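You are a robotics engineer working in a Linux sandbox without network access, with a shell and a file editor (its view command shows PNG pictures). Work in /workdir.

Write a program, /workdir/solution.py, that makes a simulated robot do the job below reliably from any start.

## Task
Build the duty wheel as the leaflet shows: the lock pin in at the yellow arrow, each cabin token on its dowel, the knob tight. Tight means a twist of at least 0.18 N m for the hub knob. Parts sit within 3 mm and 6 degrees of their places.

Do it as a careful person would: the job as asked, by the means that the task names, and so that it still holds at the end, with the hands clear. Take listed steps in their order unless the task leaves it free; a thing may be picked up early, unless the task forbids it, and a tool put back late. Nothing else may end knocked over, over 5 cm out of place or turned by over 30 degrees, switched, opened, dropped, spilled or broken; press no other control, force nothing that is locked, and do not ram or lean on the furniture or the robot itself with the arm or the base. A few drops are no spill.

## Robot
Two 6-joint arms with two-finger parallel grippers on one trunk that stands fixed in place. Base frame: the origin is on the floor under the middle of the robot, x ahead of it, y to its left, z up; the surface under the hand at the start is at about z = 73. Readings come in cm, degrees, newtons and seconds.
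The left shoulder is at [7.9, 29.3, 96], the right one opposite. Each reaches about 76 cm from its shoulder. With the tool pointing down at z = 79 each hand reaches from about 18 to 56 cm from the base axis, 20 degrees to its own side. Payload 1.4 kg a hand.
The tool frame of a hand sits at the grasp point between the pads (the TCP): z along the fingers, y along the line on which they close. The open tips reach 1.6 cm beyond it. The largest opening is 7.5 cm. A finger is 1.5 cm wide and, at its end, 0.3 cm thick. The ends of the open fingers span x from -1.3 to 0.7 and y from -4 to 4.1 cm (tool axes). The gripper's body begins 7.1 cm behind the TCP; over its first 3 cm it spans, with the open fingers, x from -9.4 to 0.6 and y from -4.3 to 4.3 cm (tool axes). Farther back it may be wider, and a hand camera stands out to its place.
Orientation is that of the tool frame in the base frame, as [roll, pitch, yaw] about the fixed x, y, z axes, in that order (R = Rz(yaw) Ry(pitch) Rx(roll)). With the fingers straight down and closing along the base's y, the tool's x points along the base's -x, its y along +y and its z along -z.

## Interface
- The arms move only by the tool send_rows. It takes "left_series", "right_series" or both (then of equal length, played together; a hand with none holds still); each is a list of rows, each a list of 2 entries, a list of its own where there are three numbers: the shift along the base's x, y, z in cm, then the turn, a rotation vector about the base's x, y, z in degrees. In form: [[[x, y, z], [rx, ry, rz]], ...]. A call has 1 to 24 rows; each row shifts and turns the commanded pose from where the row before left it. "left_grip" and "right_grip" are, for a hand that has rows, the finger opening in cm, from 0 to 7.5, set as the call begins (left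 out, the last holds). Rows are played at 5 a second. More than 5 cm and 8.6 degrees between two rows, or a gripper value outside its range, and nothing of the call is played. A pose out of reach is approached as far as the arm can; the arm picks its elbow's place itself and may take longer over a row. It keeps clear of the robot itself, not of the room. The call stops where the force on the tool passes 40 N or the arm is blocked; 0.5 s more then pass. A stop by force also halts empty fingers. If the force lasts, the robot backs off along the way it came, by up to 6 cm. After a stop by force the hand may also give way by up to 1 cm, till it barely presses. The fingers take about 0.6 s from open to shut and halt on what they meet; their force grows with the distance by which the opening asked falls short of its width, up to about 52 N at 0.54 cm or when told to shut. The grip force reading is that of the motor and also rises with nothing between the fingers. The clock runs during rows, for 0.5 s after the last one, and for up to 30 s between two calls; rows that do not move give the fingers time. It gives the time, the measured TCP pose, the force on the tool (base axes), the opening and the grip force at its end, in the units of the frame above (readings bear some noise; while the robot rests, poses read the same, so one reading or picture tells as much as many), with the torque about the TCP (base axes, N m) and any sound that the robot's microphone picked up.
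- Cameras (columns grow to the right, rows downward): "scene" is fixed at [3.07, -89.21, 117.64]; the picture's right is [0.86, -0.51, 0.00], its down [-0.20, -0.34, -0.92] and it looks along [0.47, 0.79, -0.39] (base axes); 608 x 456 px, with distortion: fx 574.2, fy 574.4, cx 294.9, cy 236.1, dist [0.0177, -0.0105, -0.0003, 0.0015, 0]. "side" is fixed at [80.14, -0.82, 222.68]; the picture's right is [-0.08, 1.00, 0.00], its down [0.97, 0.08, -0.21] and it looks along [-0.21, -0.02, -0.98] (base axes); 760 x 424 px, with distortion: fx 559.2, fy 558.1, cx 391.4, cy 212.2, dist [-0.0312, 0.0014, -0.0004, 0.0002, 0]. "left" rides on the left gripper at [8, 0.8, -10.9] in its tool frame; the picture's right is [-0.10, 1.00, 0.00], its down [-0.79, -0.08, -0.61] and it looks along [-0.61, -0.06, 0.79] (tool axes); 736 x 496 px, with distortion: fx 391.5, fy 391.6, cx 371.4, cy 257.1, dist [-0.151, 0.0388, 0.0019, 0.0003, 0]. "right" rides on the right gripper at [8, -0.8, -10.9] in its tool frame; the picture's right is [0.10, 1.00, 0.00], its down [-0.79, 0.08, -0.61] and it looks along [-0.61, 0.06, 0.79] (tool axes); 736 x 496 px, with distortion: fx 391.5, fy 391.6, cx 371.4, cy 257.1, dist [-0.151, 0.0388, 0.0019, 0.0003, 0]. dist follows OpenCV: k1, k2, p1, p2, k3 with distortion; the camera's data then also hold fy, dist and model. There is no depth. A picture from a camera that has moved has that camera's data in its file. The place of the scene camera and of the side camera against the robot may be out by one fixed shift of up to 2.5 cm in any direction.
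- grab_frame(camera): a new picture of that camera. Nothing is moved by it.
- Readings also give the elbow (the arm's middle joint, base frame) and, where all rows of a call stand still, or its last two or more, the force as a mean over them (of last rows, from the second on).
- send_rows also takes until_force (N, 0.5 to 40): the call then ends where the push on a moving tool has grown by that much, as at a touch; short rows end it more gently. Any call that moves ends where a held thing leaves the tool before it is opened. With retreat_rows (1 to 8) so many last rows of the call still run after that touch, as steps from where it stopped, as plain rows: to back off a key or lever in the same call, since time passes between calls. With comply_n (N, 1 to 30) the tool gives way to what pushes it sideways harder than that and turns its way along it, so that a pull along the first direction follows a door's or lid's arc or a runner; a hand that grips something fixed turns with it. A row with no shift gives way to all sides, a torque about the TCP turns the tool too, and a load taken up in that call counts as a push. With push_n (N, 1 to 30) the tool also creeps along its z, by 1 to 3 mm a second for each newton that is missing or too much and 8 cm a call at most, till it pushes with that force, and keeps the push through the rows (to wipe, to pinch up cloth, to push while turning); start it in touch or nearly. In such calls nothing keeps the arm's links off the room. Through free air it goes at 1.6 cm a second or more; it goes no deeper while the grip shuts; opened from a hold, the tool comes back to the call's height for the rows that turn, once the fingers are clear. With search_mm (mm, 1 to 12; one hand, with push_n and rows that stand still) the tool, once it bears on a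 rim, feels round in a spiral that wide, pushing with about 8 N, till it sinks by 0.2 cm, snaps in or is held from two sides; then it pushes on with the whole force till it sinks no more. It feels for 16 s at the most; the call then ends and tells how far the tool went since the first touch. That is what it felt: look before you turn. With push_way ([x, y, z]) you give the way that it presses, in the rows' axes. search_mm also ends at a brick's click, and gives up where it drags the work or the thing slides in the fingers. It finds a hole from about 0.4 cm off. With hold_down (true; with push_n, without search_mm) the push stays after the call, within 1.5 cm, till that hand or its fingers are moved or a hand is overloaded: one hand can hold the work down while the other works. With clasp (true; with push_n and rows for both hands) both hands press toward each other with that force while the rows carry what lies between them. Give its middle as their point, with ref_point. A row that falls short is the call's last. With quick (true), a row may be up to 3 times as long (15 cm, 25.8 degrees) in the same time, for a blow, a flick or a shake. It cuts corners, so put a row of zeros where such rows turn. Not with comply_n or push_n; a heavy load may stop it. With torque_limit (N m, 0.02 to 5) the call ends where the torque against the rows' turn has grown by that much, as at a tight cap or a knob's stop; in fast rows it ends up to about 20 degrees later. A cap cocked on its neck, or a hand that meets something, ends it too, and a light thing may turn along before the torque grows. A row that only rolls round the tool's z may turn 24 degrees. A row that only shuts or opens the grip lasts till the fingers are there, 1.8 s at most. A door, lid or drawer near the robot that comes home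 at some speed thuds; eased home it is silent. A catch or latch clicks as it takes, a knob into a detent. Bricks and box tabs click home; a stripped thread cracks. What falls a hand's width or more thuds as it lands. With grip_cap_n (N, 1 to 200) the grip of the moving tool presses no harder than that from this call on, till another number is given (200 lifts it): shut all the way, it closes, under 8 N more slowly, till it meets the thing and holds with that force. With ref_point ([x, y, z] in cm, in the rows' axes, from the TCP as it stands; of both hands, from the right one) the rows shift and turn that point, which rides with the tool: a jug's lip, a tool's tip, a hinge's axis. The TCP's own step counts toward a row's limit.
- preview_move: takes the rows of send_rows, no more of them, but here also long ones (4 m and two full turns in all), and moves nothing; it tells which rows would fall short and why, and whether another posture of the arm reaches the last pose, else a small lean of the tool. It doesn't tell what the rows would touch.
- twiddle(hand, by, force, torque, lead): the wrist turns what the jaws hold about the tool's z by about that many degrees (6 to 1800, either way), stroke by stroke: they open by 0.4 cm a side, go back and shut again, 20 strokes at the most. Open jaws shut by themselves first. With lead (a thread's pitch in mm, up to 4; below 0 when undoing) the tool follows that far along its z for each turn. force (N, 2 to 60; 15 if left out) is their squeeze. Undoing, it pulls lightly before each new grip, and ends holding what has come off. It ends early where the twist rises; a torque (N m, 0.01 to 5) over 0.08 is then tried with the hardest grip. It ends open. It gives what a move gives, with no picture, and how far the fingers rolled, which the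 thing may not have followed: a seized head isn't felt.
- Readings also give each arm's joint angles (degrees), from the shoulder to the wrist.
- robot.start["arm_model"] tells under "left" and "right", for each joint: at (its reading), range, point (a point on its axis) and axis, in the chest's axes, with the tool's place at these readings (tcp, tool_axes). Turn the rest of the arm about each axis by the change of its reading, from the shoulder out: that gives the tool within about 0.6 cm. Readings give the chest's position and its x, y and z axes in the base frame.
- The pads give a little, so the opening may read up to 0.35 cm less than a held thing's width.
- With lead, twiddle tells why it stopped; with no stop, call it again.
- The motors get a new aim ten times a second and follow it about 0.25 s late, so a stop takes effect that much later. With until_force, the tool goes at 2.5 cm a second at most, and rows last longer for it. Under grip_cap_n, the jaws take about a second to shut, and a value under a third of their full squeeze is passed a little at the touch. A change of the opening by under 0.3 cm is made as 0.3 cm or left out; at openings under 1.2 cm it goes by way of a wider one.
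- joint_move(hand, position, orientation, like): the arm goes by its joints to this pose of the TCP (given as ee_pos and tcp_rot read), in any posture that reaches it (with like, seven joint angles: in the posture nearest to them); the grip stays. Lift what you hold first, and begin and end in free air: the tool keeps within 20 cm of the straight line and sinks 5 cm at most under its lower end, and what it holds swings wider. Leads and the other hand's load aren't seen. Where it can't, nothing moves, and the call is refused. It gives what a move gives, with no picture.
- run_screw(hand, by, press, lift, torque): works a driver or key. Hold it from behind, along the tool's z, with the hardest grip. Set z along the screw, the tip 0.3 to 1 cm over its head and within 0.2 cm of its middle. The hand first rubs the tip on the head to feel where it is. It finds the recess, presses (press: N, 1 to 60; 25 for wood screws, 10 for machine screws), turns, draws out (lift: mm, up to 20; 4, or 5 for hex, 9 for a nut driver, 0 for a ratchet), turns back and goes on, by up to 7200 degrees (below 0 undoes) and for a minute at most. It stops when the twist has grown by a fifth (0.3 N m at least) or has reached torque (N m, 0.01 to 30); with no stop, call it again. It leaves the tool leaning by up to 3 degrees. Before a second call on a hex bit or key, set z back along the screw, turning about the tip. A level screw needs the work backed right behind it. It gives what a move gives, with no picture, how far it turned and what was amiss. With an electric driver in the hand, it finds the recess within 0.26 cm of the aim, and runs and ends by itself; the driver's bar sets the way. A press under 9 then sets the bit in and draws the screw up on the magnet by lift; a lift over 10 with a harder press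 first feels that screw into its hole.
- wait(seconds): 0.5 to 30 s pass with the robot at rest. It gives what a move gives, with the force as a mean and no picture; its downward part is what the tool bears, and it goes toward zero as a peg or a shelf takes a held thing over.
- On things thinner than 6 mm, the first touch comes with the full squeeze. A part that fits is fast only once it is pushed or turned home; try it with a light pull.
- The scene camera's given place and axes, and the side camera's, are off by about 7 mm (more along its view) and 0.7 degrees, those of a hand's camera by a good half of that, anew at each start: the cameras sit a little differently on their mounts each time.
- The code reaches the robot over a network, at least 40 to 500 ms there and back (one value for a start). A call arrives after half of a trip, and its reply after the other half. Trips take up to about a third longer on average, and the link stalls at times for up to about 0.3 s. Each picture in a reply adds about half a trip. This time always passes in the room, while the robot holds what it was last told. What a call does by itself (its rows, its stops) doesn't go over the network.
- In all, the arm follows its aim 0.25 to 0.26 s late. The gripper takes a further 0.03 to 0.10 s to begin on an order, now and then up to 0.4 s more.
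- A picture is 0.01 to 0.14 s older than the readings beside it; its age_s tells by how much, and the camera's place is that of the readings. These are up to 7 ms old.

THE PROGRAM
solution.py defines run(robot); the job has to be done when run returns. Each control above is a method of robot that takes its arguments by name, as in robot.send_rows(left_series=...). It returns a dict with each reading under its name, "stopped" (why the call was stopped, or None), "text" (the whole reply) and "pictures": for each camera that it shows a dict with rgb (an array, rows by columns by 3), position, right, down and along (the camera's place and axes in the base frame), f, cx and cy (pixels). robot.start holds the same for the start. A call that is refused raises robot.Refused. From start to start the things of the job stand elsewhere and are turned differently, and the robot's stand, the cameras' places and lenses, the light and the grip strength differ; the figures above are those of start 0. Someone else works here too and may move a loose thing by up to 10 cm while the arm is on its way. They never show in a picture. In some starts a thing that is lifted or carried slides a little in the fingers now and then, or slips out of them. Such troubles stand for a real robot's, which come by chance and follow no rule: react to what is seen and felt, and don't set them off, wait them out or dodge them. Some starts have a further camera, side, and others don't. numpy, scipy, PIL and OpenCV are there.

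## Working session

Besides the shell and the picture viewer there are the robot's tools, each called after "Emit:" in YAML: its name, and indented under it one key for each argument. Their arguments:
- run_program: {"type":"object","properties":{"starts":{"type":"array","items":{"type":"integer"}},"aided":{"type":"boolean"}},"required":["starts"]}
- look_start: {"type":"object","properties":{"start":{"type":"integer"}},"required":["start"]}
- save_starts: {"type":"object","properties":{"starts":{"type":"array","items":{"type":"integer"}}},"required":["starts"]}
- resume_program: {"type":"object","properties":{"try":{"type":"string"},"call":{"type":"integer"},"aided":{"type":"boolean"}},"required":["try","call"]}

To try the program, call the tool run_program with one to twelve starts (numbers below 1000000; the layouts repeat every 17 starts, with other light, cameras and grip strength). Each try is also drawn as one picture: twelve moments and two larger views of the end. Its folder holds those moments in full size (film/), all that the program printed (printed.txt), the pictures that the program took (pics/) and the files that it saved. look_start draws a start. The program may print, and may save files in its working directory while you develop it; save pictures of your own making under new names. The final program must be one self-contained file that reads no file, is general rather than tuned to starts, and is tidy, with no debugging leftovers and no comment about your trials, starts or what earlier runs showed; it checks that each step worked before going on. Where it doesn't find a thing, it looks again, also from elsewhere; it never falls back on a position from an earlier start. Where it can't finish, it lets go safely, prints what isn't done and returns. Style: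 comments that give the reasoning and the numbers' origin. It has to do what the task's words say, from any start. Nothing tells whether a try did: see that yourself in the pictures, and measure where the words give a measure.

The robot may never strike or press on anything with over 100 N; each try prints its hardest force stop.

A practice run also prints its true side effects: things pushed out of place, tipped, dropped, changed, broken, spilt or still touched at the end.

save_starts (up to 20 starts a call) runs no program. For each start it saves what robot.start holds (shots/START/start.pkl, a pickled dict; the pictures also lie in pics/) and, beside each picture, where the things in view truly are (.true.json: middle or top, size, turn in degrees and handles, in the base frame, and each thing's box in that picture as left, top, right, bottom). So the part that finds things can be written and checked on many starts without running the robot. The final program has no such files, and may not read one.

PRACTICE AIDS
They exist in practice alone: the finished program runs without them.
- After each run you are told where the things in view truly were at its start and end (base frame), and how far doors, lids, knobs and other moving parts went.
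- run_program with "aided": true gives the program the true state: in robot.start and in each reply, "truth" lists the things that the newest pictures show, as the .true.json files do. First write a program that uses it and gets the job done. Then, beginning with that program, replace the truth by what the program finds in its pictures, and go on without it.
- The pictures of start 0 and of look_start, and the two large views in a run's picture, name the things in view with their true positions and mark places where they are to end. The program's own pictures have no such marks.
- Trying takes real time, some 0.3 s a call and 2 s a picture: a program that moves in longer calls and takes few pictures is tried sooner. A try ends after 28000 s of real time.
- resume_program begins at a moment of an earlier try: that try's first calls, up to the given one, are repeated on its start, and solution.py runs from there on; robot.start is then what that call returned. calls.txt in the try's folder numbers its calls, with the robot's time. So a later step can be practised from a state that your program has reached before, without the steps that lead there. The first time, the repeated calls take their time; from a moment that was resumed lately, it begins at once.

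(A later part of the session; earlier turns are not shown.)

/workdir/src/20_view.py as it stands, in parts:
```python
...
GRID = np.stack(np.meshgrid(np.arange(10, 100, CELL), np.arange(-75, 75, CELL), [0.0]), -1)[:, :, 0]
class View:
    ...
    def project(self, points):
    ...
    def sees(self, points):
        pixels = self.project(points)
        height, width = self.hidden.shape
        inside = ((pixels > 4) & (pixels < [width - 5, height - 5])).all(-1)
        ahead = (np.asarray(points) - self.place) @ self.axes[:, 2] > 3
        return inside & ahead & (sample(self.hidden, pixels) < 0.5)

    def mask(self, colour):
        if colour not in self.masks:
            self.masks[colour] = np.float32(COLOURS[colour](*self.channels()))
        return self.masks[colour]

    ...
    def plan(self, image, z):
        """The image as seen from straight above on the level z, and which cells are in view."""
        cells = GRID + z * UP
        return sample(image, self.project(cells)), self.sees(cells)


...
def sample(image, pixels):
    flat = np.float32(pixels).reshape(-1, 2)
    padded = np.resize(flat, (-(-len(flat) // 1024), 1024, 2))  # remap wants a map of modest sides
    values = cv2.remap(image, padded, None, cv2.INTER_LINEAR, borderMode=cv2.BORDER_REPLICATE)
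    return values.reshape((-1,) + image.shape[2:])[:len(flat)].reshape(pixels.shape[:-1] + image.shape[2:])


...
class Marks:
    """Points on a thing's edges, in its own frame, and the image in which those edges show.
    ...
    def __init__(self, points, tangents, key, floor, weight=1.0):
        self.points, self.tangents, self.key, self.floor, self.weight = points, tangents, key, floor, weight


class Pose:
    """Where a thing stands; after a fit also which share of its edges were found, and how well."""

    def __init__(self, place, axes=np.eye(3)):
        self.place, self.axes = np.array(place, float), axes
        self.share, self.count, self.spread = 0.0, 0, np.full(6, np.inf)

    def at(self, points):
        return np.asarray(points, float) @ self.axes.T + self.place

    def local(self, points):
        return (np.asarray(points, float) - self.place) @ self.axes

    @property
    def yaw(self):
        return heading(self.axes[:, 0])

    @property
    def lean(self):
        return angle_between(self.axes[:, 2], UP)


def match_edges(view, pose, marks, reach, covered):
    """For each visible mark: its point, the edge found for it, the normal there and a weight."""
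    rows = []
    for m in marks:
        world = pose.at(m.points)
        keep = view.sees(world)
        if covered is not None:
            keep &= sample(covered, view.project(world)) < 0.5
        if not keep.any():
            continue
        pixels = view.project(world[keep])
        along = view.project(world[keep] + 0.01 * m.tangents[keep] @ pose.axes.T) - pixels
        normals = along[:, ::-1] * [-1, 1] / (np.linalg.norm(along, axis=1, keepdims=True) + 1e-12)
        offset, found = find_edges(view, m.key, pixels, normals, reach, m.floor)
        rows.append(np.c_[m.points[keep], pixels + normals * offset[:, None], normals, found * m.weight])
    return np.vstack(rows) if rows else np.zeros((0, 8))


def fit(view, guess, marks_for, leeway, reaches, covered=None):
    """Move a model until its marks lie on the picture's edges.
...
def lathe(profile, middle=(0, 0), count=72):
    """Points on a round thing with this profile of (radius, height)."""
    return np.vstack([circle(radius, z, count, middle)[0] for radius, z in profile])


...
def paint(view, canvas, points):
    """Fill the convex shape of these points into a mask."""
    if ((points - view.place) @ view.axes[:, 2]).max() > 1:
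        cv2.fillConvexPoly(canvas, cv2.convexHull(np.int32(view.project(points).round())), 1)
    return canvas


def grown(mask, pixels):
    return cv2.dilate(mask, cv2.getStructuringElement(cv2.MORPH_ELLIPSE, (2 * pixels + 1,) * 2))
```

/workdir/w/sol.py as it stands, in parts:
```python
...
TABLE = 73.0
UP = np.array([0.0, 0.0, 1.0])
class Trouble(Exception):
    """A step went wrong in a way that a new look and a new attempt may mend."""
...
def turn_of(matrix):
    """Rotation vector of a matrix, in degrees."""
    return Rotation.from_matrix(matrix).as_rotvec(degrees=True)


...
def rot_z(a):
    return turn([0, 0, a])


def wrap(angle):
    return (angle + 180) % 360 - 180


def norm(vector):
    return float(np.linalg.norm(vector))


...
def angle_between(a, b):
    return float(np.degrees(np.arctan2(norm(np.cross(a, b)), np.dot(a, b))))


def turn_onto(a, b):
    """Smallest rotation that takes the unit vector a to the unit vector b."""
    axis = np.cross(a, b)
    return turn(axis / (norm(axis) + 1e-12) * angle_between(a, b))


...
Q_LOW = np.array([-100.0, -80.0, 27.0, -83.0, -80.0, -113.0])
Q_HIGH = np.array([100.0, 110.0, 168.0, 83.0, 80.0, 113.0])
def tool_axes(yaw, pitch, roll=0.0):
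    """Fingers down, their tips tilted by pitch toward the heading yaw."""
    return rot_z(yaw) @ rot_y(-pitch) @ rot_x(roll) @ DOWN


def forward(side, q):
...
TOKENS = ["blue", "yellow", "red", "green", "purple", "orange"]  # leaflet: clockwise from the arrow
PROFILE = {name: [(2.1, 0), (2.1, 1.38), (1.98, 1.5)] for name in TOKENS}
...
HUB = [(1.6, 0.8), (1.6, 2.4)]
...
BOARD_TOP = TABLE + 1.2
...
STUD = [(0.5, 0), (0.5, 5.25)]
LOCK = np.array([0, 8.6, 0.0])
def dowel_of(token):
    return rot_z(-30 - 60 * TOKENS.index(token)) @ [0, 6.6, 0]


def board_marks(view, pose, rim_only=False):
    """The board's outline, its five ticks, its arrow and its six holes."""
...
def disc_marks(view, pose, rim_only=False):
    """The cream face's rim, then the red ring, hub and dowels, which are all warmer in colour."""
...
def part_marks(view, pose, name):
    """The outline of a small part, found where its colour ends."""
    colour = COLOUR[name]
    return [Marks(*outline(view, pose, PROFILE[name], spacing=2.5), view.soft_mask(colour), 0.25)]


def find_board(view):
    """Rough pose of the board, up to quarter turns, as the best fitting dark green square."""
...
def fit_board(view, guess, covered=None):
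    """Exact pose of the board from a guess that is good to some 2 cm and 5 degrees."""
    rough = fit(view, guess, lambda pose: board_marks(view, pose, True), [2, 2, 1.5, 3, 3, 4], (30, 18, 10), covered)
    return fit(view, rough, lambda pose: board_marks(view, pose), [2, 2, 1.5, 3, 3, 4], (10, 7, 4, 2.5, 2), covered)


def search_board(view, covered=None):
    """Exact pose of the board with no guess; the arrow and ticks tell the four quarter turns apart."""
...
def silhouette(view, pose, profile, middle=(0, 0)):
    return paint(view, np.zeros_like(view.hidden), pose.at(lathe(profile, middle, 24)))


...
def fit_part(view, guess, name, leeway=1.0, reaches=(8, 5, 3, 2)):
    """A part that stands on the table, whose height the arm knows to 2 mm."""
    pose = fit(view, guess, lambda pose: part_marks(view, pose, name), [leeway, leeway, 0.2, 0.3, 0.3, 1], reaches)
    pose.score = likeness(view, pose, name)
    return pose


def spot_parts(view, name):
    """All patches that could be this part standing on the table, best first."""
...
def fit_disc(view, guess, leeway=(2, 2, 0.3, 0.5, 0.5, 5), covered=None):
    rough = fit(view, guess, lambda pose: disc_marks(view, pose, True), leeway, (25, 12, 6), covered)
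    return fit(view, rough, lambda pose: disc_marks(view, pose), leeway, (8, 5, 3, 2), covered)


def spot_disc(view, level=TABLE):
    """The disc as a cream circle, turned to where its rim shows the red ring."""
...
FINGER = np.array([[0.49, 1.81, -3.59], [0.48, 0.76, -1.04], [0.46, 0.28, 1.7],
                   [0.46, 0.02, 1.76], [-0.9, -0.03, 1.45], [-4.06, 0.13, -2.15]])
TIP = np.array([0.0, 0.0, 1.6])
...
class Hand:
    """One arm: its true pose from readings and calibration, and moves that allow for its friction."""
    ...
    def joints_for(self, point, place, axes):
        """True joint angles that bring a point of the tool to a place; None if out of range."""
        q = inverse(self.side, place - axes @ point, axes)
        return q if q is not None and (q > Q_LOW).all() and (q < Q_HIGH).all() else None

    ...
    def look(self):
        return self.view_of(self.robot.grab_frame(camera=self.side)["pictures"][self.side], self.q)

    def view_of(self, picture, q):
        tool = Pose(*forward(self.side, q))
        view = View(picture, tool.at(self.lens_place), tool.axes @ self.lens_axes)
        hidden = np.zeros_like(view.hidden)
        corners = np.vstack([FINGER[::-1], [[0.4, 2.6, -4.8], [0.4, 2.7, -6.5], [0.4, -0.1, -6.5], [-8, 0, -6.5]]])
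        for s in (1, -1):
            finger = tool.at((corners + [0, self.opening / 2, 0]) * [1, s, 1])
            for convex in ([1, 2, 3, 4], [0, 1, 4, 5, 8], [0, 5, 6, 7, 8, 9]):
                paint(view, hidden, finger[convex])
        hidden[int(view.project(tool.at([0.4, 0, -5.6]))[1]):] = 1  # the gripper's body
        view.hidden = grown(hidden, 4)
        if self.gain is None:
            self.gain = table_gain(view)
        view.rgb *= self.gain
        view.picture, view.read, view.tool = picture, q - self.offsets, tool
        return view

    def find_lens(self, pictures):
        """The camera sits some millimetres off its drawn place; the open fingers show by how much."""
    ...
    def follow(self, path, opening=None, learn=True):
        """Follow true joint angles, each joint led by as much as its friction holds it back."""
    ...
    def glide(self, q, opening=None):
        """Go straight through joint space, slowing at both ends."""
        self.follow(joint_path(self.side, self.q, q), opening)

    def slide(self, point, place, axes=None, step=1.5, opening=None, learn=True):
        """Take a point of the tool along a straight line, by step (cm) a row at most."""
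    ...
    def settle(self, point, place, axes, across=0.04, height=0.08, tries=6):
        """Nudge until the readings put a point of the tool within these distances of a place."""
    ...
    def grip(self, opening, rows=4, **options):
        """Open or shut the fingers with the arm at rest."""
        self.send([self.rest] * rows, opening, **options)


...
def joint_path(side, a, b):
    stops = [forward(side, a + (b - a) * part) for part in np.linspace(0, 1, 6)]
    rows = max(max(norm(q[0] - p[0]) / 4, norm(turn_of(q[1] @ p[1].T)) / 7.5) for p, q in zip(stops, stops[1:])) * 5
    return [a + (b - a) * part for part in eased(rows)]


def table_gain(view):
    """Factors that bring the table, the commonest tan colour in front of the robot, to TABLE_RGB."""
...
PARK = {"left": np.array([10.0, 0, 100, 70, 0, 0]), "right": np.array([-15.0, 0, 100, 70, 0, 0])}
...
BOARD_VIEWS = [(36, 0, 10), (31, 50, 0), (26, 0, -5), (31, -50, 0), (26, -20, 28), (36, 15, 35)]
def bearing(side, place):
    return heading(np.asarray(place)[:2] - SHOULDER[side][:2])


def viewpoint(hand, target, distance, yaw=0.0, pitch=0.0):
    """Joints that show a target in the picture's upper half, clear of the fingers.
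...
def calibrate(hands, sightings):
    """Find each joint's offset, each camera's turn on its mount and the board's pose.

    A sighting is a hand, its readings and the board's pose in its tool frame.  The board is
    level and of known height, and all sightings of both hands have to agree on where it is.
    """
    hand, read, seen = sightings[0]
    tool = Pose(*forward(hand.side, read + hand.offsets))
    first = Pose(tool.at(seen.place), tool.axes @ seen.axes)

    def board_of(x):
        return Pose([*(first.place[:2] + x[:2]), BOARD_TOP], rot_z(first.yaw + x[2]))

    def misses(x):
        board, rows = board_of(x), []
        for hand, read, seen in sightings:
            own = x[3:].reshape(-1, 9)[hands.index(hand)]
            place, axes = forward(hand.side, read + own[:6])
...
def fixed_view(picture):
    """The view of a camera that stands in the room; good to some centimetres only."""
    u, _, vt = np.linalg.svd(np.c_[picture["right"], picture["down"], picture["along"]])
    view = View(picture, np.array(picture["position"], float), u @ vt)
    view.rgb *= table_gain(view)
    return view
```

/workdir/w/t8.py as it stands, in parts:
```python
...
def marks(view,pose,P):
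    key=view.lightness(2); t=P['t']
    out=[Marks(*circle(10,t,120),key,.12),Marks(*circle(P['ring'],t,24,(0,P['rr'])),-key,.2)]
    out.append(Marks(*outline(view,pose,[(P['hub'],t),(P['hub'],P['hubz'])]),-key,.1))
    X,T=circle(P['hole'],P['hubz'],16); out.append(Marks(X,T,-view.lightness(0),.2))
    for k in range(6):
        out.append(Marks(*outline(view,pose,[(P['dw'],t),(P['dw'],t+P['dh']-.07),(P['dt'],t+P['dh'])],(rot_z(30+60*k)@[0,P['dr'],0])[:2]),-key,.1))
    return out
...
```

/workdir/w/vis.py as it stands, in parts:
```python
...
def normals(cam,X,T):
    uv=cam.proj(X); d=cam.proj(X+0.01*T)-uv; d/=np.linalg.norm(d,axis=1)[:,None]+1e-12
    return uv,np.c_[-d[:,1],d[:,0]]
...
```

View /workdir/w/a.png

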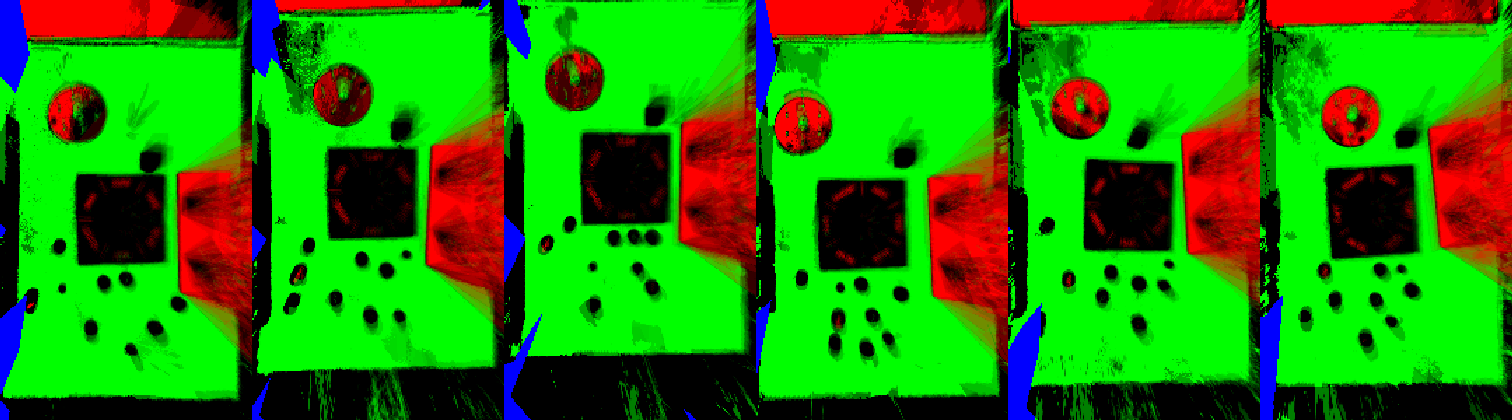

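```bash
cd /workdir; cat > src/60_plan.py <<'E'


# ----------------------------------------------------------------- planning

class Solid:
    """An upright prism over a convex outline: something that the hand has to keep clear of."""

    def __init__(self, corners, top, bottom=-np.inf, taper=0.0):
        hull = cv2.convexHull(np.float32(corners)[:, :2])[:, 0].astype(float)
        sides = np.roll(hull, -1, 0) - hull
        self.normals = sides[:, ::-1] * [1, -1] / np.linalg.norm(sides, axis=1, keepdims=True)
        self.distances = (self.normals * hull).sum(1)
        self.top, self.bottom, self.taper = top, bottom, taper

    def gap(self, points):
        beside = (points[:, :2] @ self.normals.T - self.distances).max(1) + self.taper * (points[:, 2] - TABLE)
        return float(np.maximum(beside, np.maximum(points[:, 2] - self.top, self.bottom - points[:, 2])).min())


def round_solid(pose, profile):
    return Solid(pose.at(lathe(profile, count=12)), pose.place[2] + profile[-1][1])


DECK = Solid([[-20, -50], [13.5, -50], [13.5, 50], [-20, 50]], 93, 83)  # the slab that the arms stand on


def hand_points(opening):
    """Points on fingers, gripper body and camera, in tool axes."""
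    points = []
    for z in (1.7, 1.0, 0.3, -0.4, -1.1, -2.2, -3.6, -5.0, -6.5):
        thick = np.interp(-z, [-1.7, 1.04, 3.59, 4.8], [0.3, 0.8, 1.8, 2.6])
        back = np.interp(-z, [-1.7, -1.45, 2.15, 6.5], [-0.2, -0.9, -4.1, -8])
        for x, y in ((0.5, 0), (0.5, thick), (0.25 + back / 2, 0), (0.25 + back / 2, thick), (back, 0), (back, 0.4)):
            points += [(x, s * (y + opening / 2), z) for s in (1, -1)]
    points += itertools.product((-9.4, -4.4, 0.6), (-5, -2.5, 0, 2.5, 5), (-7.1, -12))
    points += itertools.product((2, 4, 6.4, 8, 9.6), (-2.2, 0, 2.2), (-9.4, -12.4))
    return np.array(points, float)


class Grasp:
    """How a part stands in a hand that is pitched forward, and so has to be pitched to set it down."""

    # Width between the pads, opening to pass over it, and the fingertips' height over the part's foot.
    # The tips go as low as a thin part needs; on the pin they stay above the top of its holder.
    SIZES = {**{name: (4.2, 5.8, 0.3) for name in TOKENS},
             "spacer": (5.0, 6.6, 0.1), "collar": (2.8, 4.4, 0.1), "knob": (3.4, 5.0, 0.45),
             "disc": (3.2, 5.0, 1.15), "pin": (1.8, 3.4, 3.8)}

    def __init__(self, hand, name, pitch):
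        self.hand, self.name, self.pitch = hand, name, pitch
        self.width, self.opening, height = self.SIZES[name]
        up = tool_axes(0, pitch).T @ UP
        # The part's axis crosses the middle of the pad's end; the more the hand is pitched, the
        # nearer that has to be to the corner which then hangs lowest.
        through = TIP + [-0.2 + 0.012 * pitch, 0, 0]
        self.foot = through - up * ((through - FINGER[3]) @ up + height)

    def stance(self, place, yaw, solids, opening, rise):
        """Cost of holding the part at this place with the hand at this yaw; infinite if it cannot."""
        axes = tool_axes(yaw, self.pitch)
        low, high = (self.hand.joints_for(self.foot, place + lift * UP, axes) for lift in (0, rise))
        if low is None or high is None:
            return np.inf
        points = (hand_points(opening) - self.foot) @ axes.T + place
        room = min(solid.gap(points) for solid in solids)
        if room < 0.05:
            return np.inf
        near_limit = np.maximum(8 - np.minimum(low - Q_LOW, Q_HIGH - low), 0).sum()
        return (wrap(yaw - bearing(self.hand.side, place)) / 70) ** 2 + 3 * max(1 - room, 0) ** 2 + 0.04 * near_limit

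    def best_stance(self, place, solids, opening, rise):
        yaws = bearing(self.hand.side, place) + np.arange(-100, 101, 10)
        return min((self.stance(place, yaw, solids, opening, rise), yaw) for yaw in yaws)


# Beyond 47 degrees the camera would touch the table.
PITCHES = (0, 5, 10, 15, 20, 25, 30, 35, 40, 44, 47)
E
cat > src/70_job.py <<'E'


# ------------------------------------------------------------------ the job

ORDER = ["spacer", "disc", "pin", *TOKENS, "collar", "knob"]
# Over the board's top: where each part's foot ends, and the top of the peg or hole that takes it.
SEAT = {**{name: 1.7 for name in TOKENS}, "spacer": 0.0, "disc": 0.9, "pin": -0.9, "collar": 3.3, "knob": 4.1}
ENTRY = {**{name: 2.58 for name in TOKENS}, "spacer": 5.25, "disc": 5.25, "pin": 1.7, "collar": 5.25, "knob": 5.25}
TRAVEL = 82.5  # height of a carried part's foot: 3 cm over the stud
SWEEP = {"left": [(26, 12), (26, 40), (52, 44), (72, 32), (58, 18)], "right": [(70, -15), (62, -40), (34, -38)]}


class Table:
    """What is known of the things on the table, and the looking that keeps it up to date."""

    def __init__(self, robot):
        self.robot = robot
        self.hands = [Hand(robot, "left"), Hand(robot, "right")]
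        self.board = None
        self.disc = Pose([0, 0, SEAT["disc"]])  # in the board's frame, once it is on the stud
        self.loose, self.built = {}, []
        self.leaflet = None
        self.bare = np.zeros(GRID.shape[:2], bool)

    # ---- the first look round

    def survey(self):
        rough = find_board(fixed_view(self.robot.grab_frame(camera="scene")["pictures"]["scene"]))
        middle = rough.place if rough else np.array([50, 0, BOARD_TOP])  # else look straight ahead
        shots, sightings = [], []
        self.park(self.hands[1])
        for hand in self.hands:
            places = [(middle, *angles) for angles in BOARD_VIEWS] + [([*at, TABLE], 40) for at in SWEEP[hand.side]]
            own = []
            for q in (viewpoint(hand, *place) for place in places):
                if q is not None:
                    hand.glide(q)
                    own.append(hand.look())
            self.park(hand)
            hand.find_lens([view.picture for view in own])
            hand.gain = hand.gain * np.median([table_gain(view) for view in own], axis=0)
            board = None
            for view in own:
                shots.append((hand, view.picture, view.read))
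                view = hand.view_of(view.picture, view.read)
                seen = fit_board(view, board) if board else search_board(view)
                if seen and seen.share > 0.8 and seen.count > 200:
                    board = seen
                    sightings.append((hand, view.read, view.tool.inverse() * seen))
            if sum(entry[0] is hand for entry in sightings) < 3:
                raise Trouble(f"the {hand.side} camera did not find the board")
        self.board, misses = calibrate(self.hands, sightings)
        trace("calibration", len(misses), (misses * ([0.1] * 3 + [0.2] * 3)).std(0), self.board.place, self.board.yaw)
        views = [hand.view_of(picture, read + hand.offsets) for hand, picture, read in shots]
        for name in ORDER:
            self.note_best(name, views)
        self.map_table(views)

    def note_best(self, name, views):
        """Believe the clearest and nearest sight of a part; on 120 views false ones scored 0.6 at most."""
        found = [(pose.score - 0.002 * norm(pose.place - view.place), pose) for view in views
                 for pose in self.spot(view, name)]
        if found:
            self.loose[name] = max(found, key=lambda entry: entry[0])[1]
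        return bool(found)

    def spot(self, view, name):
        found = [spot_disc(view)] if name == "disc" else spot_parts(view, name)
        return [pose for pose in found if pose and pose.score > 0.72]

    def map_table(self, views):
        """Where the table is bare, and where the leaflet stands: the largest white patch beside the board."""
        count, paper, table = np.zeros((3, *GRID.shape[:2]))
        for view in views:
            white, seen = view.plan(view.mask("paper"), TABLE)
            count += seen
            paper += seen * white
            table += seen * view.plan(view.mask("table"), TABLE)[0]
        self.bare = table > 0.5 * count + 0.1
        white = (paper > 0.4 * count + 0.1) & (table < 0.2 * count)
        white &= np.linalg.norm(GRID[..., :2] - self.board.place[:2], axis=-1) < 45
        if "disc" in self.loose:
            white &= np.linalg.norm(GRID[..., :2] - self.loose["disc"].place[:2], axis=-1) > 12
        _, labels, stats, _ = cv2.connectedComponentsWithStats(
            cv2.morphologyEx(np.uint8(white), cv2.MORPH_OPEN, np.ones((3, 3))))
        if len(stats) > 1:
            cells = GRID[labels == 1 + stats[1:, cv2.CC_STAT_AREA].argmax()]
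            self.leaflet = Solid(cells, TABLE + 27, taper=0.3)  # it leans back

    # ---- the wheel as it grows

    def seat(self, name):
        """Where a part's foot belongs, in the board's frame."""
        middle = self.disc.at(dowel_of(name)) if name in TOKENS else self.disc.at(LOCK) if name == "pin" else (0, 0)
        return np.array([middle[0], middle[1], SEAT[name]])

    def solids(self, but=None):
        corners = self.board.at([[x, y, 0] for x in (-15, 15) for y in (-15, 15)])
        solids = [DECK, Solid(corners, BOARD_TOP - 0.3)] + [self.leaflet] * (self.leaflet is not None)
        if but not in ("spacer", "disc", "collar", "knob"):
            solids.append(round_solid(self.board, STUD))
        poses = {**self.loose, **{name: self.board * Pose(self.seat(name)) for name in self.built}}
        for name, pose in poses.items():
            if name == "disc":
                solids += [round_solid(pose, HUB)] * (but not in ("disc", "collar"))
                solids += [round_solid(pose, [(10, 0.5)])] * (but != "disc")
            elif name != but:
                solids.append(round_solid(pose, PROFILE[name]))
        return solids

    def wheel_marks(self, view, pose):
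        """Marks of board and disc as one body, less those that the parts on it hide."""
        hidden = self.hidden_by_parts(view, pose)
        if "disc" not in self.built:
            return [marks.without(view, pose, hidden) for marks in board_marks(view, pose)]
        under = np.maximum(hidden, grown(silhouette(view, pose * self.disc, PROFILE["disc"]), 3))
        return ([marks.without(view, pose, under) for marks in board_marks(view, pose)]
                + [marks.moved(self.disc).without(view, pose, hidden) for marks in disc_marks(view, pose * self.disc)])

    def hidden_by_parts(self, view, pose, but=None):
        hidden = np.zeros_like(view.hidden)
        for name in self.built:
            if name != but and name != "disc" and (name != "spacer" or "disc" not in self.built):
                paint(view, hidden, pose.at(self.seat(name) + lathe(PROFILE[name], count=16)))
        return grown(hidden, 3)

    def locate(self, view, covered=None):
        """Fit the wheel to a view; the board is loose and may have been shifted."""
        pose = fit(view, self.board, lambda pose: self.wheel_marks(view, pose),
                   [0.6, 0.6, 0.25, 0.4, 0.4, 1.5], (14, 9, 6, 4, 2.5, 2), covered)
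        keep("wheel", view, pose)
        if pose.share < 0.6 or pose.count < 30:
            raise Trouble("the board is not where it was")
        self.board = Pose([*pose.place[:2], BOARD_TOP], rot_z(pose.yaw))
        return pose

    # ---- getting about

    def park(self, hand):
        if np.abs(hand.q - PARK[hand.side]).max() > 8:
            self.travel(hand, PARK[hand.side])

    def travel(self, hand, q, opening=None):
        hand.glide(q, opening)
E
python - <<'E'
s=open('/workdir/src/20_view.py').read()
s=s.replace('''        self.points, self.tangents, self.key, self.floor, self.weight = points, tangents, key, floor, weight
''','''        self.points, self.tangents, self.key, self.floor, self.weight = points, tangents, key, floor, weight

    def moved(self, pose):
        return Marks(pose.at(self.points), self.tangents @ pose.axes.T, self.key, self.floor, self.weight)

    def without(self, view, pose, hidden):
        shown = sample(hidden, view.project(pose.at(self.points))) < 0.5
        return Marks(self.points[shown], self.tangents[shown], self.key, self.floor, self.weight)
''')
s=s.replace('''    @property
    def yaw(self):''','''    def __mul__(self, other):
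        return Pose(self.at(other.place), self.axes @ other.axes)

    def inverse(self):
        return Pose(-self.place @ self.axes, self.axes.T)

    @property
    def yaw(self):''')
s=s.replace('''        world = pose.at(m.points)
        keep = view.sees(world)
        if covered is not None:
            keep &= sample(covered, view.project(world)) < 0.5
        if not keep.any():
            continue
        pixels = view.project(world[keep])
        along = view.project(world[keep] + 0.01 * m.tangents[keep] @ pose.axes.T) - pixels
''','''        world = pose.at(m.points)
        shown = view.sees(world)
        if covered is not None:
            shown &= sample(covered, view.project(world)) < 0.5
        if not shown.any():
            continue
        pixels = view.project(world[shown])
        along = view.project(world[shown] + 0.01 * m.tangents[shown] @ pose.axes.T) - pixels
''').replace('np.c_[m.points[keep], pixels','np.c_[m.points[shown], pixels')
s=s.replace('''    padded = np.resize(flat, (-(-len(flat) // 1024), 1024, 2))''','''    padded = np.resize(flat, (len(flat) // 1024 + 1, 1024, 2))''')
open('/workdir/src/20_view.py','w').write(s)
s=open('/workdir/src/50_calibrate.py').read()
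s=s.replace('''    tool = Pose(*forward(hand.side, read + hand.offsets))
    first = Pose(tool.at(seen.place), tool.axes @ seen.axes)
''','''    first = Pose(*forward(hand.side, read + hand.offsets)) * seen
''')
open('/workdir/src/50_calibrate.py','w').write(s)
E
cat > w/harness.py <<'E'


# ======== development harness
import pickle, os, sys, time, traceback
np.set_printoptions(precision=2, suppress=True, linewidth=200)
class Proxy:
    calls=0; t=0; log=None; pics=0
    def __init__(s,robot): Proxy.robot=robot; s.start=robot.start; s.Refused=robot.Refused
    def __getattr__(s,n):
        if n.startswith('__'): raise AttributeError(n)
        f=getattr(Proxy.robot,n)
        def call(**k):
            r=f(**k); Proxy.calls+=1; Proxy.t=r.get('t',Proxy.t)
            if n=='grab_frame': Proxy.pics+=1
            if r.get('truth'): TRUTH.update({t['name']:t for t in r['truth']})
            return r
        return call
    def __reduce__(s): return (_proxy,())
TRUTH={}
def _proxy(): return Proxy.me
def trace(*a):
    if Proxy.log is None: Proxy.log=open('trace.txt','w')
    f=lambda x: f'{x:.2f}' if isinstance(x,(float,np.floating)) else str(x)
    print(f'[{Proxy.calls} {Proxy.t:.0f}s]',*map(f,a),file=Proxy.log,flush=True)
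def keep(tag,v,*poses):
    if Proxy.log is None: return
    os.makedirs('dbg',exist_ok=True)
    if not hasattr(v,'dbg'):
        v.dbg=np.ascontiguousarray(np.uint8(v.rgb.clip(0,255))[:,:,::-1]); v.tag=f'{Proxy.calls:04d}'
        cs,_=cv2.findContours(np.uint8(v.hidden>.5),cv2.RETR_LIST,cv2.CHAIN_APPROX_NONE); cv2.drawContours(v.dbg,cs,-1,(0,200,200),1)
        pickle.dump(dict(pic=v.picture,place=v.place,axes=v.axes,tool=(v.tool.place,v.tool.axes),hidden=np.packbits(v.hidden>.5),gain=v.gain),open(f'dbg/{v.tag}.pkl','wb')) if SAVE_RAW else None
    for q in poses:
        if q is None or not hasattr(q,'rows'): continue
        for r,m in zip(q.rows,q.miss):
            x,y=np.int32(r[3:5]+.5); cv2.rectangle(v.dbg,(int(x),int(y)),(int(x)+1,int(y)),(0,255,0) if r[7] and abs(m)<1.2 else (0,0,255) if r[7] else (255,0,0),-1)
    v.txt=getattr(v,'txt',0)+1; cv2.putText(v.dbg,f'{v.tag} {tag}',(5,495-14*v.txt),0,.45,(255,255,255))
    cv2.imwrite(f'dbg/{v.tag}.jpg',v.dbg,[cv2.IMWRITE_JPEG_QUALITY,93])
SAVE_RAW=True
def checkpoint(job,tag):
    for h in job.hands: h.reply={k:v for k,v in h.reply.items() if k not in('pictures','truth')}
    def dump(o):
        if isinstance(o,Pose): return ('P',o.place,o.axes)
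        if isinstance(o,(Hand,Solid,Grasp)): return ('O',type(o).__name__,{k:dump(v) for k,v in o.__dict__.items() if k!='robot' and k!='hand'})
        if isinstance(o,dict): return {k:dump(v) for k,v in o.items()}
        if isinstance(o,list): return [dump(v) for v in o]
        return o
    pickle.dump((Proxy.calls,dump({k:v for k,v in job.__dict__.items() if k!='robot'})),open(f'state_{tag}.pkl','wb')); trace('CHECKPOINT',tag)
def restore(cls,robot,path):
    def load(o):
        if isinstance(o,tuple) and len(o)==3 and isinstance(o[0],str) and o[0]=='P': return Pose(o[1],o[2])
        if isinstance(o,tuple) and len(o)==3 and isinstance(o[0],str) and o[0]=='O':
            x=object.__new__(globals()[o[1]]); x.__dict__.update(load(o[2]))
            if o[1]=='Hand': x.robot=robot
            return x
        if isinstance(o,dict): return {k:load(v) for k,v in o.items()}
        if isinstance(o,list): return [load(v) for v in o]
        return o
    Proxy.calls,d=pickle.load(open(path,'rb')); job=cls(robot) if robot is not None and False else object.__new__(cls)
    job.__dict__.update(load(d)); job.robot=robot
    return job
E
sed -i 's/        view.picture, view.read, view.tool = picture, q - self.offsets, tool/        view.picture, view.read, view.tool, view.gain = picture, q - self.offsets, tool, self.gain/' src/40_hand.py
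cat > w/build.sh <<'E'
#!/bin/bash
# usage: build.sh [dev file]  -> solution.py (with harness) ; always writes w/sol.py
cd /workdir
cat src/[0-9]*.py w/harness.py > w/sol.py
if [ -n "$1" ]; then cat w/sol.py "$@" > solution.py; fi
python -m py_compile w/sol.py solution.py
E
```

```text
(no output)
```

```bash
cd /workdir; python - <<'E'
s=open('src/70_job.py').read()
a=s.index('    def travel(self')
s=s[:a]+'''    def travel(self, hand, q, opening=None, load=None, but=None):
        """Glide to q, by way of poses drawn up toward the parked one if the straight way is not clear."""
        points = hand_points(max(hand.opening, opening or 0))
        if load is not None:
            points = np.vstack([points, load])
        solids = self.solids(but) + [Solid([[0, -99], [99, -99], [99, 99], [0, 99]], TABLE + 2.2)]

        def room(path):
            return min(solid.gap(Pose(*forward(hand.side, q)).at(points)) for q in path for solid in solids)

        def drawn_up(q, share):
            return q + share * (PARK[hand.side] - q) * [0, 1, 1, 1, 1, 0]

        wanted, paths = min(2.0, room([hand.q, q]) - 0.3), []
        for share in (0, 0.12, 0.25, 0.5, 1):
            stops = [hand.q, drawn_up(hand.q, share), drawn_up(q, share), q] if share else [hand.q, q]
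            path = [step for a, b in zip(stops, stops[1:]) for step in joint_path(hand.side, a, b)]
            paths.append((room(path), path))
            if paths[-1][0] > wanted:
                break
        hand.follow(max(paths, key=lambda entry: entry[0])[1], opening)

    def give_way_to(self, hand):
        self.park(self.hands[1 - self.hands.index(hand)])
'''
open('src/70_job.py','w').write(s)
s=open('src/60_plan.py').read()
s=s.replace('"spacer": (5.0, 6.6, 0.1), "collar": (2.8, 4.4, 0.1)','"spacer": (5.0, 6.6, 0.15), "collar": (2.8, 4.4, 0.15)')
open('src/60_plan.py','w').write(s)
E
cat > src/80_work.py <<'E'


class Job(Table):
    """Picking parts up and putting them on the wheel."""

    def plan(self, name):
        """The cheapest hand and pitch that serve both where the part lies and where it belongs."""
        solids, start, end = self.solids(name), self.loose[name].place, self.board.at(self.seat(name))
        rise = ENTRY[name] - SEAT[name] + 2
        options = []
        for hand, pitch in itertools.product(self.hands, PITCHES):
            grasp = Grasp(hand, name, pitch)
            take, take_yaw = grasp.best_stance(start, solids, grasp.opening, 2)
            if take < np.inf:
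                put, put_yaw = grasp.best_stance(end, solids, grasp.width + 1, rise)
                options.append((take + put + pitch / 25, grasp, take_yaw, put_yaw))
        return min(options, key=lambda option: option[0], default=(np.inf,))

    def above(self, grasp, point, place, axes, rise):
        """Joints for a pose so high over a place, drawn back toward the shoulder as far as reach demands."""
        back = rot_z(bearing(grasp.hand.side, place)) @ [-1, 0, 0]
        for distance in np.arange(0, 8, 0.5):
            q = grasp.hand.joints_for(point, place + rise * UP + distance * back, axes)
            if q is not None:
                return q
        raise Trouble(f"there is no room to move over the {grasp.name}")

    def sight(self, view, name, leeway=1.0):
        """A loose part where it was last seen, or near there."""
        guess = self.loose[name]
        if name == "disc":
            pose = fit_disc(view, guess, (leeway, leeway, 0.2, 0.4, 0.4, 4))
            pose.score = pose.share
        else:
            pose = fit_part(view, guess, name, leeway, (20, 12, 7, 4, 2.5, 2))
        keep(f"{name} {pose.score:.2f}", view, pose)
        if pose.score < 0.6:
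            raise Trouble(f"the {name} is not where it was")
        return pose

    def pick(self, grasp, yaw):
        hand, name = grasp.hand, grasp.name
        axes = tool_axes(yaw, grasp.pitch)
        self.give_way_to(hand)
        self.travel(hand, self.above(grasp, grasp.foot, self.loose[name].place, axes, 6), grasp.opening)
        part = self.loose[name] = self.sight(hand.look(), name)
        trace("far", part.place, part.score, part.spread[:3])
        hand.slide(grasp.foot, part.place + 0.7 * UP, axes)
        part = self.sight(hand.look(), name, 0.4)
        trace("near", part.place, part.score, part.spread[:3], "miss", part.place - hand.pose.at(grasp.foot))
        ok = hand.settle(grasp.foot, part.place, axes, 0.12, 0.08)
        trace("settled", ok, part.place - hand.pose.at(grasp.foot), turn_of(axes @ hand.pose.axes.T))
        hand.grip(0, 5, grip_cap_n=35)
        trace("grip", hand.opening, hand.reply[hand.side + "_grasp_force"], part.place - hand.pose.at(grasp.foot))
        if not -0.45 < hand.opening - grasp.width < 0.2:
            raise Trouble(f"the fingers missed the {name}")
        grasp.held = hand.pose.inverse() * part
        grasp.held.place[1] = 0
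        self.feel_held(grasp, hand.look())
        del self.loose[name]
        hand.follow(joint_path(hand.side, hand.q, self.above(grasp, grasp.foot, part.place, axes, 5)))

    def feel_held(self, grasp, view, leeway=0.15):
        """Measure how the part sits in the fingers; returns its pose in this view."""
        guess, name = view.tool * grasp.held, grasp.name
        if name == "disc":
            pose = fit_disc(view, guess, [leeway * 2] * 3 + [2, 2, 3])
            pose.score = pose.share
        else:
            pose = fit(view, guess, lambda pose: part_marks(view, pose, name), [leeway] * 3 + [1.5] * 3, (10, 6, 4, 2.5, 2))
            pose.score = pose.share
        keep(f"held {pose.share:.2f} {pose.count}", view, pose)
        grasp.held = view.tool.inverse() * pose
        trace("held", grasp.held.place - grasp.foot, "up", turn_of(turn_onto(tool_axes(0, grasp.pitch).T @ UP, grasp.held.axes[:, 2])), pose.share, pose.count, pose.spread)
        return pose

    def line_up(self, grasp, height):
        """Bring the held part upright over its seat, with its foot at this height over the board."""
        hand, name = grasp.hand, grasp.name
        for _ in range(5):
            view = hand.look()
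            part = self.feel_held(grasp, view)
            wheel = self.locate(view, grown(silhouette(view, part, PROFILE[name]), 4))
            goal = wheel.at([*self.seat(name)[:2], height])
            axes = turn_onto(part.axes[:, 2], wheel.axes[:, 2]) @ view.tool.axes
            miss = goal - part.place
            trace("line", miss, "lean", angle_between(part.axes[:, 2], wheel.axes[:, 2]), "wheel", wheel.place, wheel.lean, wheel.share, wheel.count, wheel.spread[:3])
            if norm(miss[:2]) < 0.05 and abs(miss[2]) < 0.15:
                break
            if norm(miss) > 1:
                hand.slide(grasp.held.place, goal + 0.2 * UP, axes)
            n = Proxy.calls
            ok = hand.settle(grasp.held.place, goal, axes, 0.035, 0.12)
            trace("settle", ok, Proxy.calls - n, goal - hand.pose.at(grasp.held.place), turn_of(axes @ hand.pose.axes.T))
        return wheel
E
cat > w/e2.py <<'E'


def run(robot):
    robot=Proxy.me=Proxy(robot)
    job=Job(robot); job.survey(); checkpoint(job,'survey')
    trace({n:p.place for n,p in job.loose.items()})
    name='spacer'
    cost,g,y0,y1=job.plan(name); h=g.hand; trace('plan',cost,h.side,g.pitch,y0,y1)
    job.pick(g,y0)
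    seat=job.board.at(job.seat(name))
    job.travel(h,job.above(g,g.held.place,seat,tool_axes(y1,g.pitch),ENTRY[name]+2.5),load=g.held.at(lathe(PROFILE[name],count=8)))
    W=job.line_up(g,ENTRY[name]+.35); checkpoint(job,'hover')
    def where(tag):
        r=h.reply; trace(tag,W.local(h.pose.at(g.held.place))@W.axes.T,turn_of(turn_onto(UP,h.pose.axes@g.held.axes[:,2])),'F',r[h.side+'_ft_force'],h.opening)
    where('start'); axes=h.pose.axes
    for z in (4.8,4.0,2.5,1,0):
        h.slide(g.held.place,W.at([0,0,z]),axes,step=.4,learn=False); where(f'to {z}')
        v=h.look(); p=job.feel_held(g,v); w=job.locate(v,grown(silhouette(v,p,PROFILE[name]),4)); trace('   seen',w.local(p.place)@w.axes.T)
        if W.local(h.pose.at(g.held.place))[2]>z+.6: break
    h.grip(6.4); h.slide(g.foot,h.pose.at(g.foot)+8*UP); keep('end',h.look())
E
w/build.sh w/e2.py
```

```text
(no output)
```

Emit:
run_program:
  starts: [2,7,9]

```text
start 2: the program crashed; ended at 0 s after 1 calls; force stops 0; side effects: none; picture: runs/010_start2/film.png
truly, at the start (base frame, cm): duty board middle [52.5, -6.0, 76.2], turned -90.0 degrees; spacer ring middle [57.6, 21.3, 73.4], turned 173.0 degrees; brass collar middle [64.7, 15.9, 73.4], turned 176.0 degrees; dowel disc middle [42.9, -39.9, 74.2], turned -119.0 degrees; lock pin middle [62.4, -23.4, 75.7], turned -3.0 degrees; blue cabin token middle [27.0, 21.1, 73.7], turned 122.0 degrees; yellow cabin token middle [48.7, 17.1, 73.7], turned -90.0 degrees; red cabin token middle [24.7, 31.1, 73.7], turned -136.0 degrees; green cabin token middle [30.1, 11.8, 73.7], turned -118.0 degrees; purple cabin token middle [51.7, 37.3, 73.7], turned -148.0 degrees; orange cabin token middle [39.4, 30.6, 73.7], turned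 54.0 degrees; hub knob middle [61.9, 37.4, 74.1], turned -34.0 degrees; pin holder middle [62.5, -28.0, 74.6], turned -90.0 degrees
truly, at the end (base frame, cm): duty board middle [52.5, -6.0, 76.2], turned -90.0 degrees; spacer ring middle [57.6, 21.3, 73.4], turned 173.0 degrees; brass collar middle [64.7, 15.9, 73.4], turned 176.0 degrees; dowel disc middle [42.9, -39.9, 74.2], turned -119.0 degrees; lock pin middle [62.4, -23.4, 75.7], turned -3.0 degrees; blue cabin token middle [27.0, 21.1, 73.7], turned 122.0 degrees; yellow cabin token middle [48.7, 17.1, 73.7], turned -90.0 degrees; red cabin token middle [24.7, 31.1, 73.7], turned -136.0 degrees; green cabin token middle [30.1, 11.8, 73.7], turned -118.0 degrees; purple cabin token middle [51.7, 37.3, 73.7], turned -148.0 degrees; orange cabin token middle [39.4, 30.6, 73.7], turned 54.0 degrees; hub knob middle [61.9, 37.4, 74.1], turned -34.0 degrees; pin holder middle [62.5, -28.0, 74.6], turned -90.0 degrees
Traceback (most recent call last):
  File "solution.py", line 1266, in run
    job=Job(robot); job.survey(); checkpoint(job,'survey')
                    ~~~~~~~~~~^^
  File "solution.py", line 971, in survey
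    self.park(self.hands[1])
    ~~~~~~~~~^^^^^^^^^^^^^^^
  File "solution.py", line 1081, in park
    self.travel(hand, PARK[hand.side])
    ~~~~~~~~~~~^^^^^^^^^^^^^^^^^^^^^^^
  File "solution.py", line 1088, in travel
    solids = self.solids(but) + [Solid([[0, -99], [99, -99], [99, 99], [0, 99]], TABLE + 2.2)]
             ~~~~~~~~~~~^^^^^
  File "solution.py", line 1038, in solids
    corners = self.board.at([[x, y, 0] for x in (-15, 15) for y in (-15, 15)])
              ^^^^^^^^^^^^^
AttributeError: 'NoneType' object has no attribute 'at'

start 7: the program crashed; ended at 0 s after 1 calls; force stops 0; side effects: none; picture: runs/010_start7/film.png
truly, at the start (base frame, cm): duty board middle [47.7, 5.2, 76.2], turned -1.0 degrees; spacer ring middle [61.4, 30.1, 73.4], turned 75.0 degrees; brass collar middle [40.0, 27.4, 73.4], turned 3.0 degrees; dowel disc middle [27.6, -29.8, 74.2], turned 31.0 degrees; lock pin middle [56.9, -17.4, 75.7], turned 80.0 degrees; blue cabin token middle [39.1, 38.2, 73.7], turned -91.0 degrees; yellow cabin token middle [47.3, 26.2, 73.7], turned -97.0 degrees; red cabin token middle [37.9, 46.9, 73.7], turned 121.0 degrees; green cabin token middle [26.4, 23.6, 73.7], turned -66.0 degrees; purple cabin token middle [49.1, 49.1, 73.7], turned -73.0 degrees; orange cabin token middle [51.1, 37.4, 73.7], turned -102.0 degrees; hub knob middle [56.5, 45.4, 74.1], turned 49.0 degrees; pin holder middle [62.5, -18.0, 74.6], turned -90.0 degrees
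truly, at the end (base frame, cm): duty board middle [47.7, 5.2, 76.2], turned -1.0 degrees; spacer ring middle [61.4, 30.1, 73.4], turned 75.0 degrees; brass collar middle [40.0, 27.4, 73.4], turned 3.0 degrees; dowel disc middle [27.6, -29.8, 74.2], turned 31.0 degrees; lock pin middle [56.9, -17.4, 75.7], turned 80.0 degrees; blue cabin token middle [39.1, 38.2, 73.7], turned -91.0 degrees; yellow cabin token middle [47.3, 26.2, 73.7], turned -97.0 degrees; red cabin token middle [37.9, 46.9, 73.7], turned 121.0 degrees; green cabin token middle [26.4, 23.6, 73.7], turned -66.0 degrees; purple cabin token middle [49.1, 49.1, 73.7], turned -73.0 degrees; orange cabin token middle [51.1, 37.4, 73.7], turned -102.0 degrees; hub knob middle [56.5, 45.4, 74.1], turned 49.0 degrees; pin holder middle [62.5, -18.0, 74.6], turned -90.0 degrees
Traceback (most recent call last):
  File "solution.py", line 1266, in run
    job=Job(robot); job.survey(); checkpoint(job,'survey')
                    ~~~~~~~~~~^^
  File "solution.py", line 971, in survey
    self.park(self.hands[1])
    ~~~~~~~~~^^^^^^^^^^^^^^^
  File "solution.py", line 1081, in park
    self.travel(hand, PARK[hand.side])
    ~~~~~~~~~~~^^^^^^^^^^^^^^^^^^^^^^^
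  File "solution.py", line 1088, in travel
    solids = self.solids(but) + [Solid([[0, -99], [99, -99], [99, 99], [0, 99]], TABLE + 2.2)]
             ~~~~~~~~~~~^^^^^
  File "solution.py", line 1038, in solids
    corners = self.board.at([[x, y, 0] for x in (-15, 15) for y in (-15, 15)])
              ^^^^^^^^^^^^^
AttributeError: 'NoneType' object has no attribute 'at'

start 9: the program crashed; ended at 0 s after 1 calls; force stops 0; side effects: none; picture: runs/010_start9/film.png
truly, at the start (base frame, cm): duty board middle [52.4, -1.6, 76.2], turned -88.0 degrees; spacer ring middle [56.2, 26.1, 73.4], turned 134.0 degrees; brass collar middle [66.7, 19.3, 73.4], turned -75.0 degrees; dowel disc middle [35.8, -35.4, 74.2], turned 102.0 degrees; lock pin middle [59.5, -26.4, 76.3], turned -15.0 degrees; blue cabin token middle [31.2, 24.0, 73.7], turned -81.0 degrees; yellow cabin token middle [46.2, 21.7, 73.7], turned 117.0 degrees; red cabin token middle [20.9, 38.7, 73.7], turned -81.0 degrees; green cabin token middle [24.1, 4.8, 73.7], turned -141.0 degrees; purple cabin token middle [56.1, 40.2, 73.7], turned -147.0 degrees; orange cabin token middle [43.2, 30.1, 73.7], turned -40.0 degrees; hub knob middle [64.7, 26.8, 74.1], turned -92.0 degrees; pin holder middle [55.7, -25.1, 74.6], turned -69.0 degrees
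truly, at the end (base frame, cm): duty board middle [52.4, -1.6, 76.2], turned -88.0 degrees; spacer ring middle [56.2, 26.1, 73.4], turned 134.0 degrees; brass collar middle [66.7, 19.3, 73.4], turned -75.0 degrees; dowel disc middle [35.8, -35.4, 74.2], turned 102.0 degrees; lock pin middle [59.5, -26.4, 76.3], turned -15.0 degrees; blue cabin token middle [31.2, 24.0, 73.7], turned -81.0 degrees; yellow cabin token middle [46.2, 21.7, 73.7], turned 117.0 degrees; red cabin token middle [20.9, 38.7, 73.7], turned -81.0 degrees; green cabin token middle [24.1, 4.8, 73.7], turned -141.0 degrees; purple cabin token middle [56.1, 40.2, 73.7], turned -147.0 degrees; orange cabin token middle [43.2, 30.1, 73.7], turned -40.0 degrees; hub knob middle [64.7, 26.8, 74.1], turned -92.0 degrees; pin holder middle [55.7, -25.1, 74.6], turned -69.0 degrees
Traceback (most recent call last):
  File "solution.py", line 1266, in run
    job=Job(robot); job.survey(); checkpoint(job,'survey')
                    ~~~~~~~~~~^^
  File "solution.py", line 971, in survey
    self.park(self.hands[1])
    ~~~~~~~~~^^^^^^^^^^^^^^^
  File "solution.py", line 1081, in park
    self.travel(hand, PARK[hand.side])
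    ~~~~~~~~~~~^^^^^^^^^^^^^^^^^^^^^^^
  File "solution.py", line 1088, in travel
    solids = self.solids(but) + [Solid([[0, -99], [99, -99], [99, 99], [0, 99]], TABLE + 2.2)]
             ~~~~~~~~~~~^^^^^
  File "solution.py", line 1038, in solids
    corners = self.board.at([[x, y, 0] for x in (-15, 15) for y in (-15, 15)])
              ^^^^^^^^^^^^^
AttributeError: 'NoneType' object has no attribute 'at'
```

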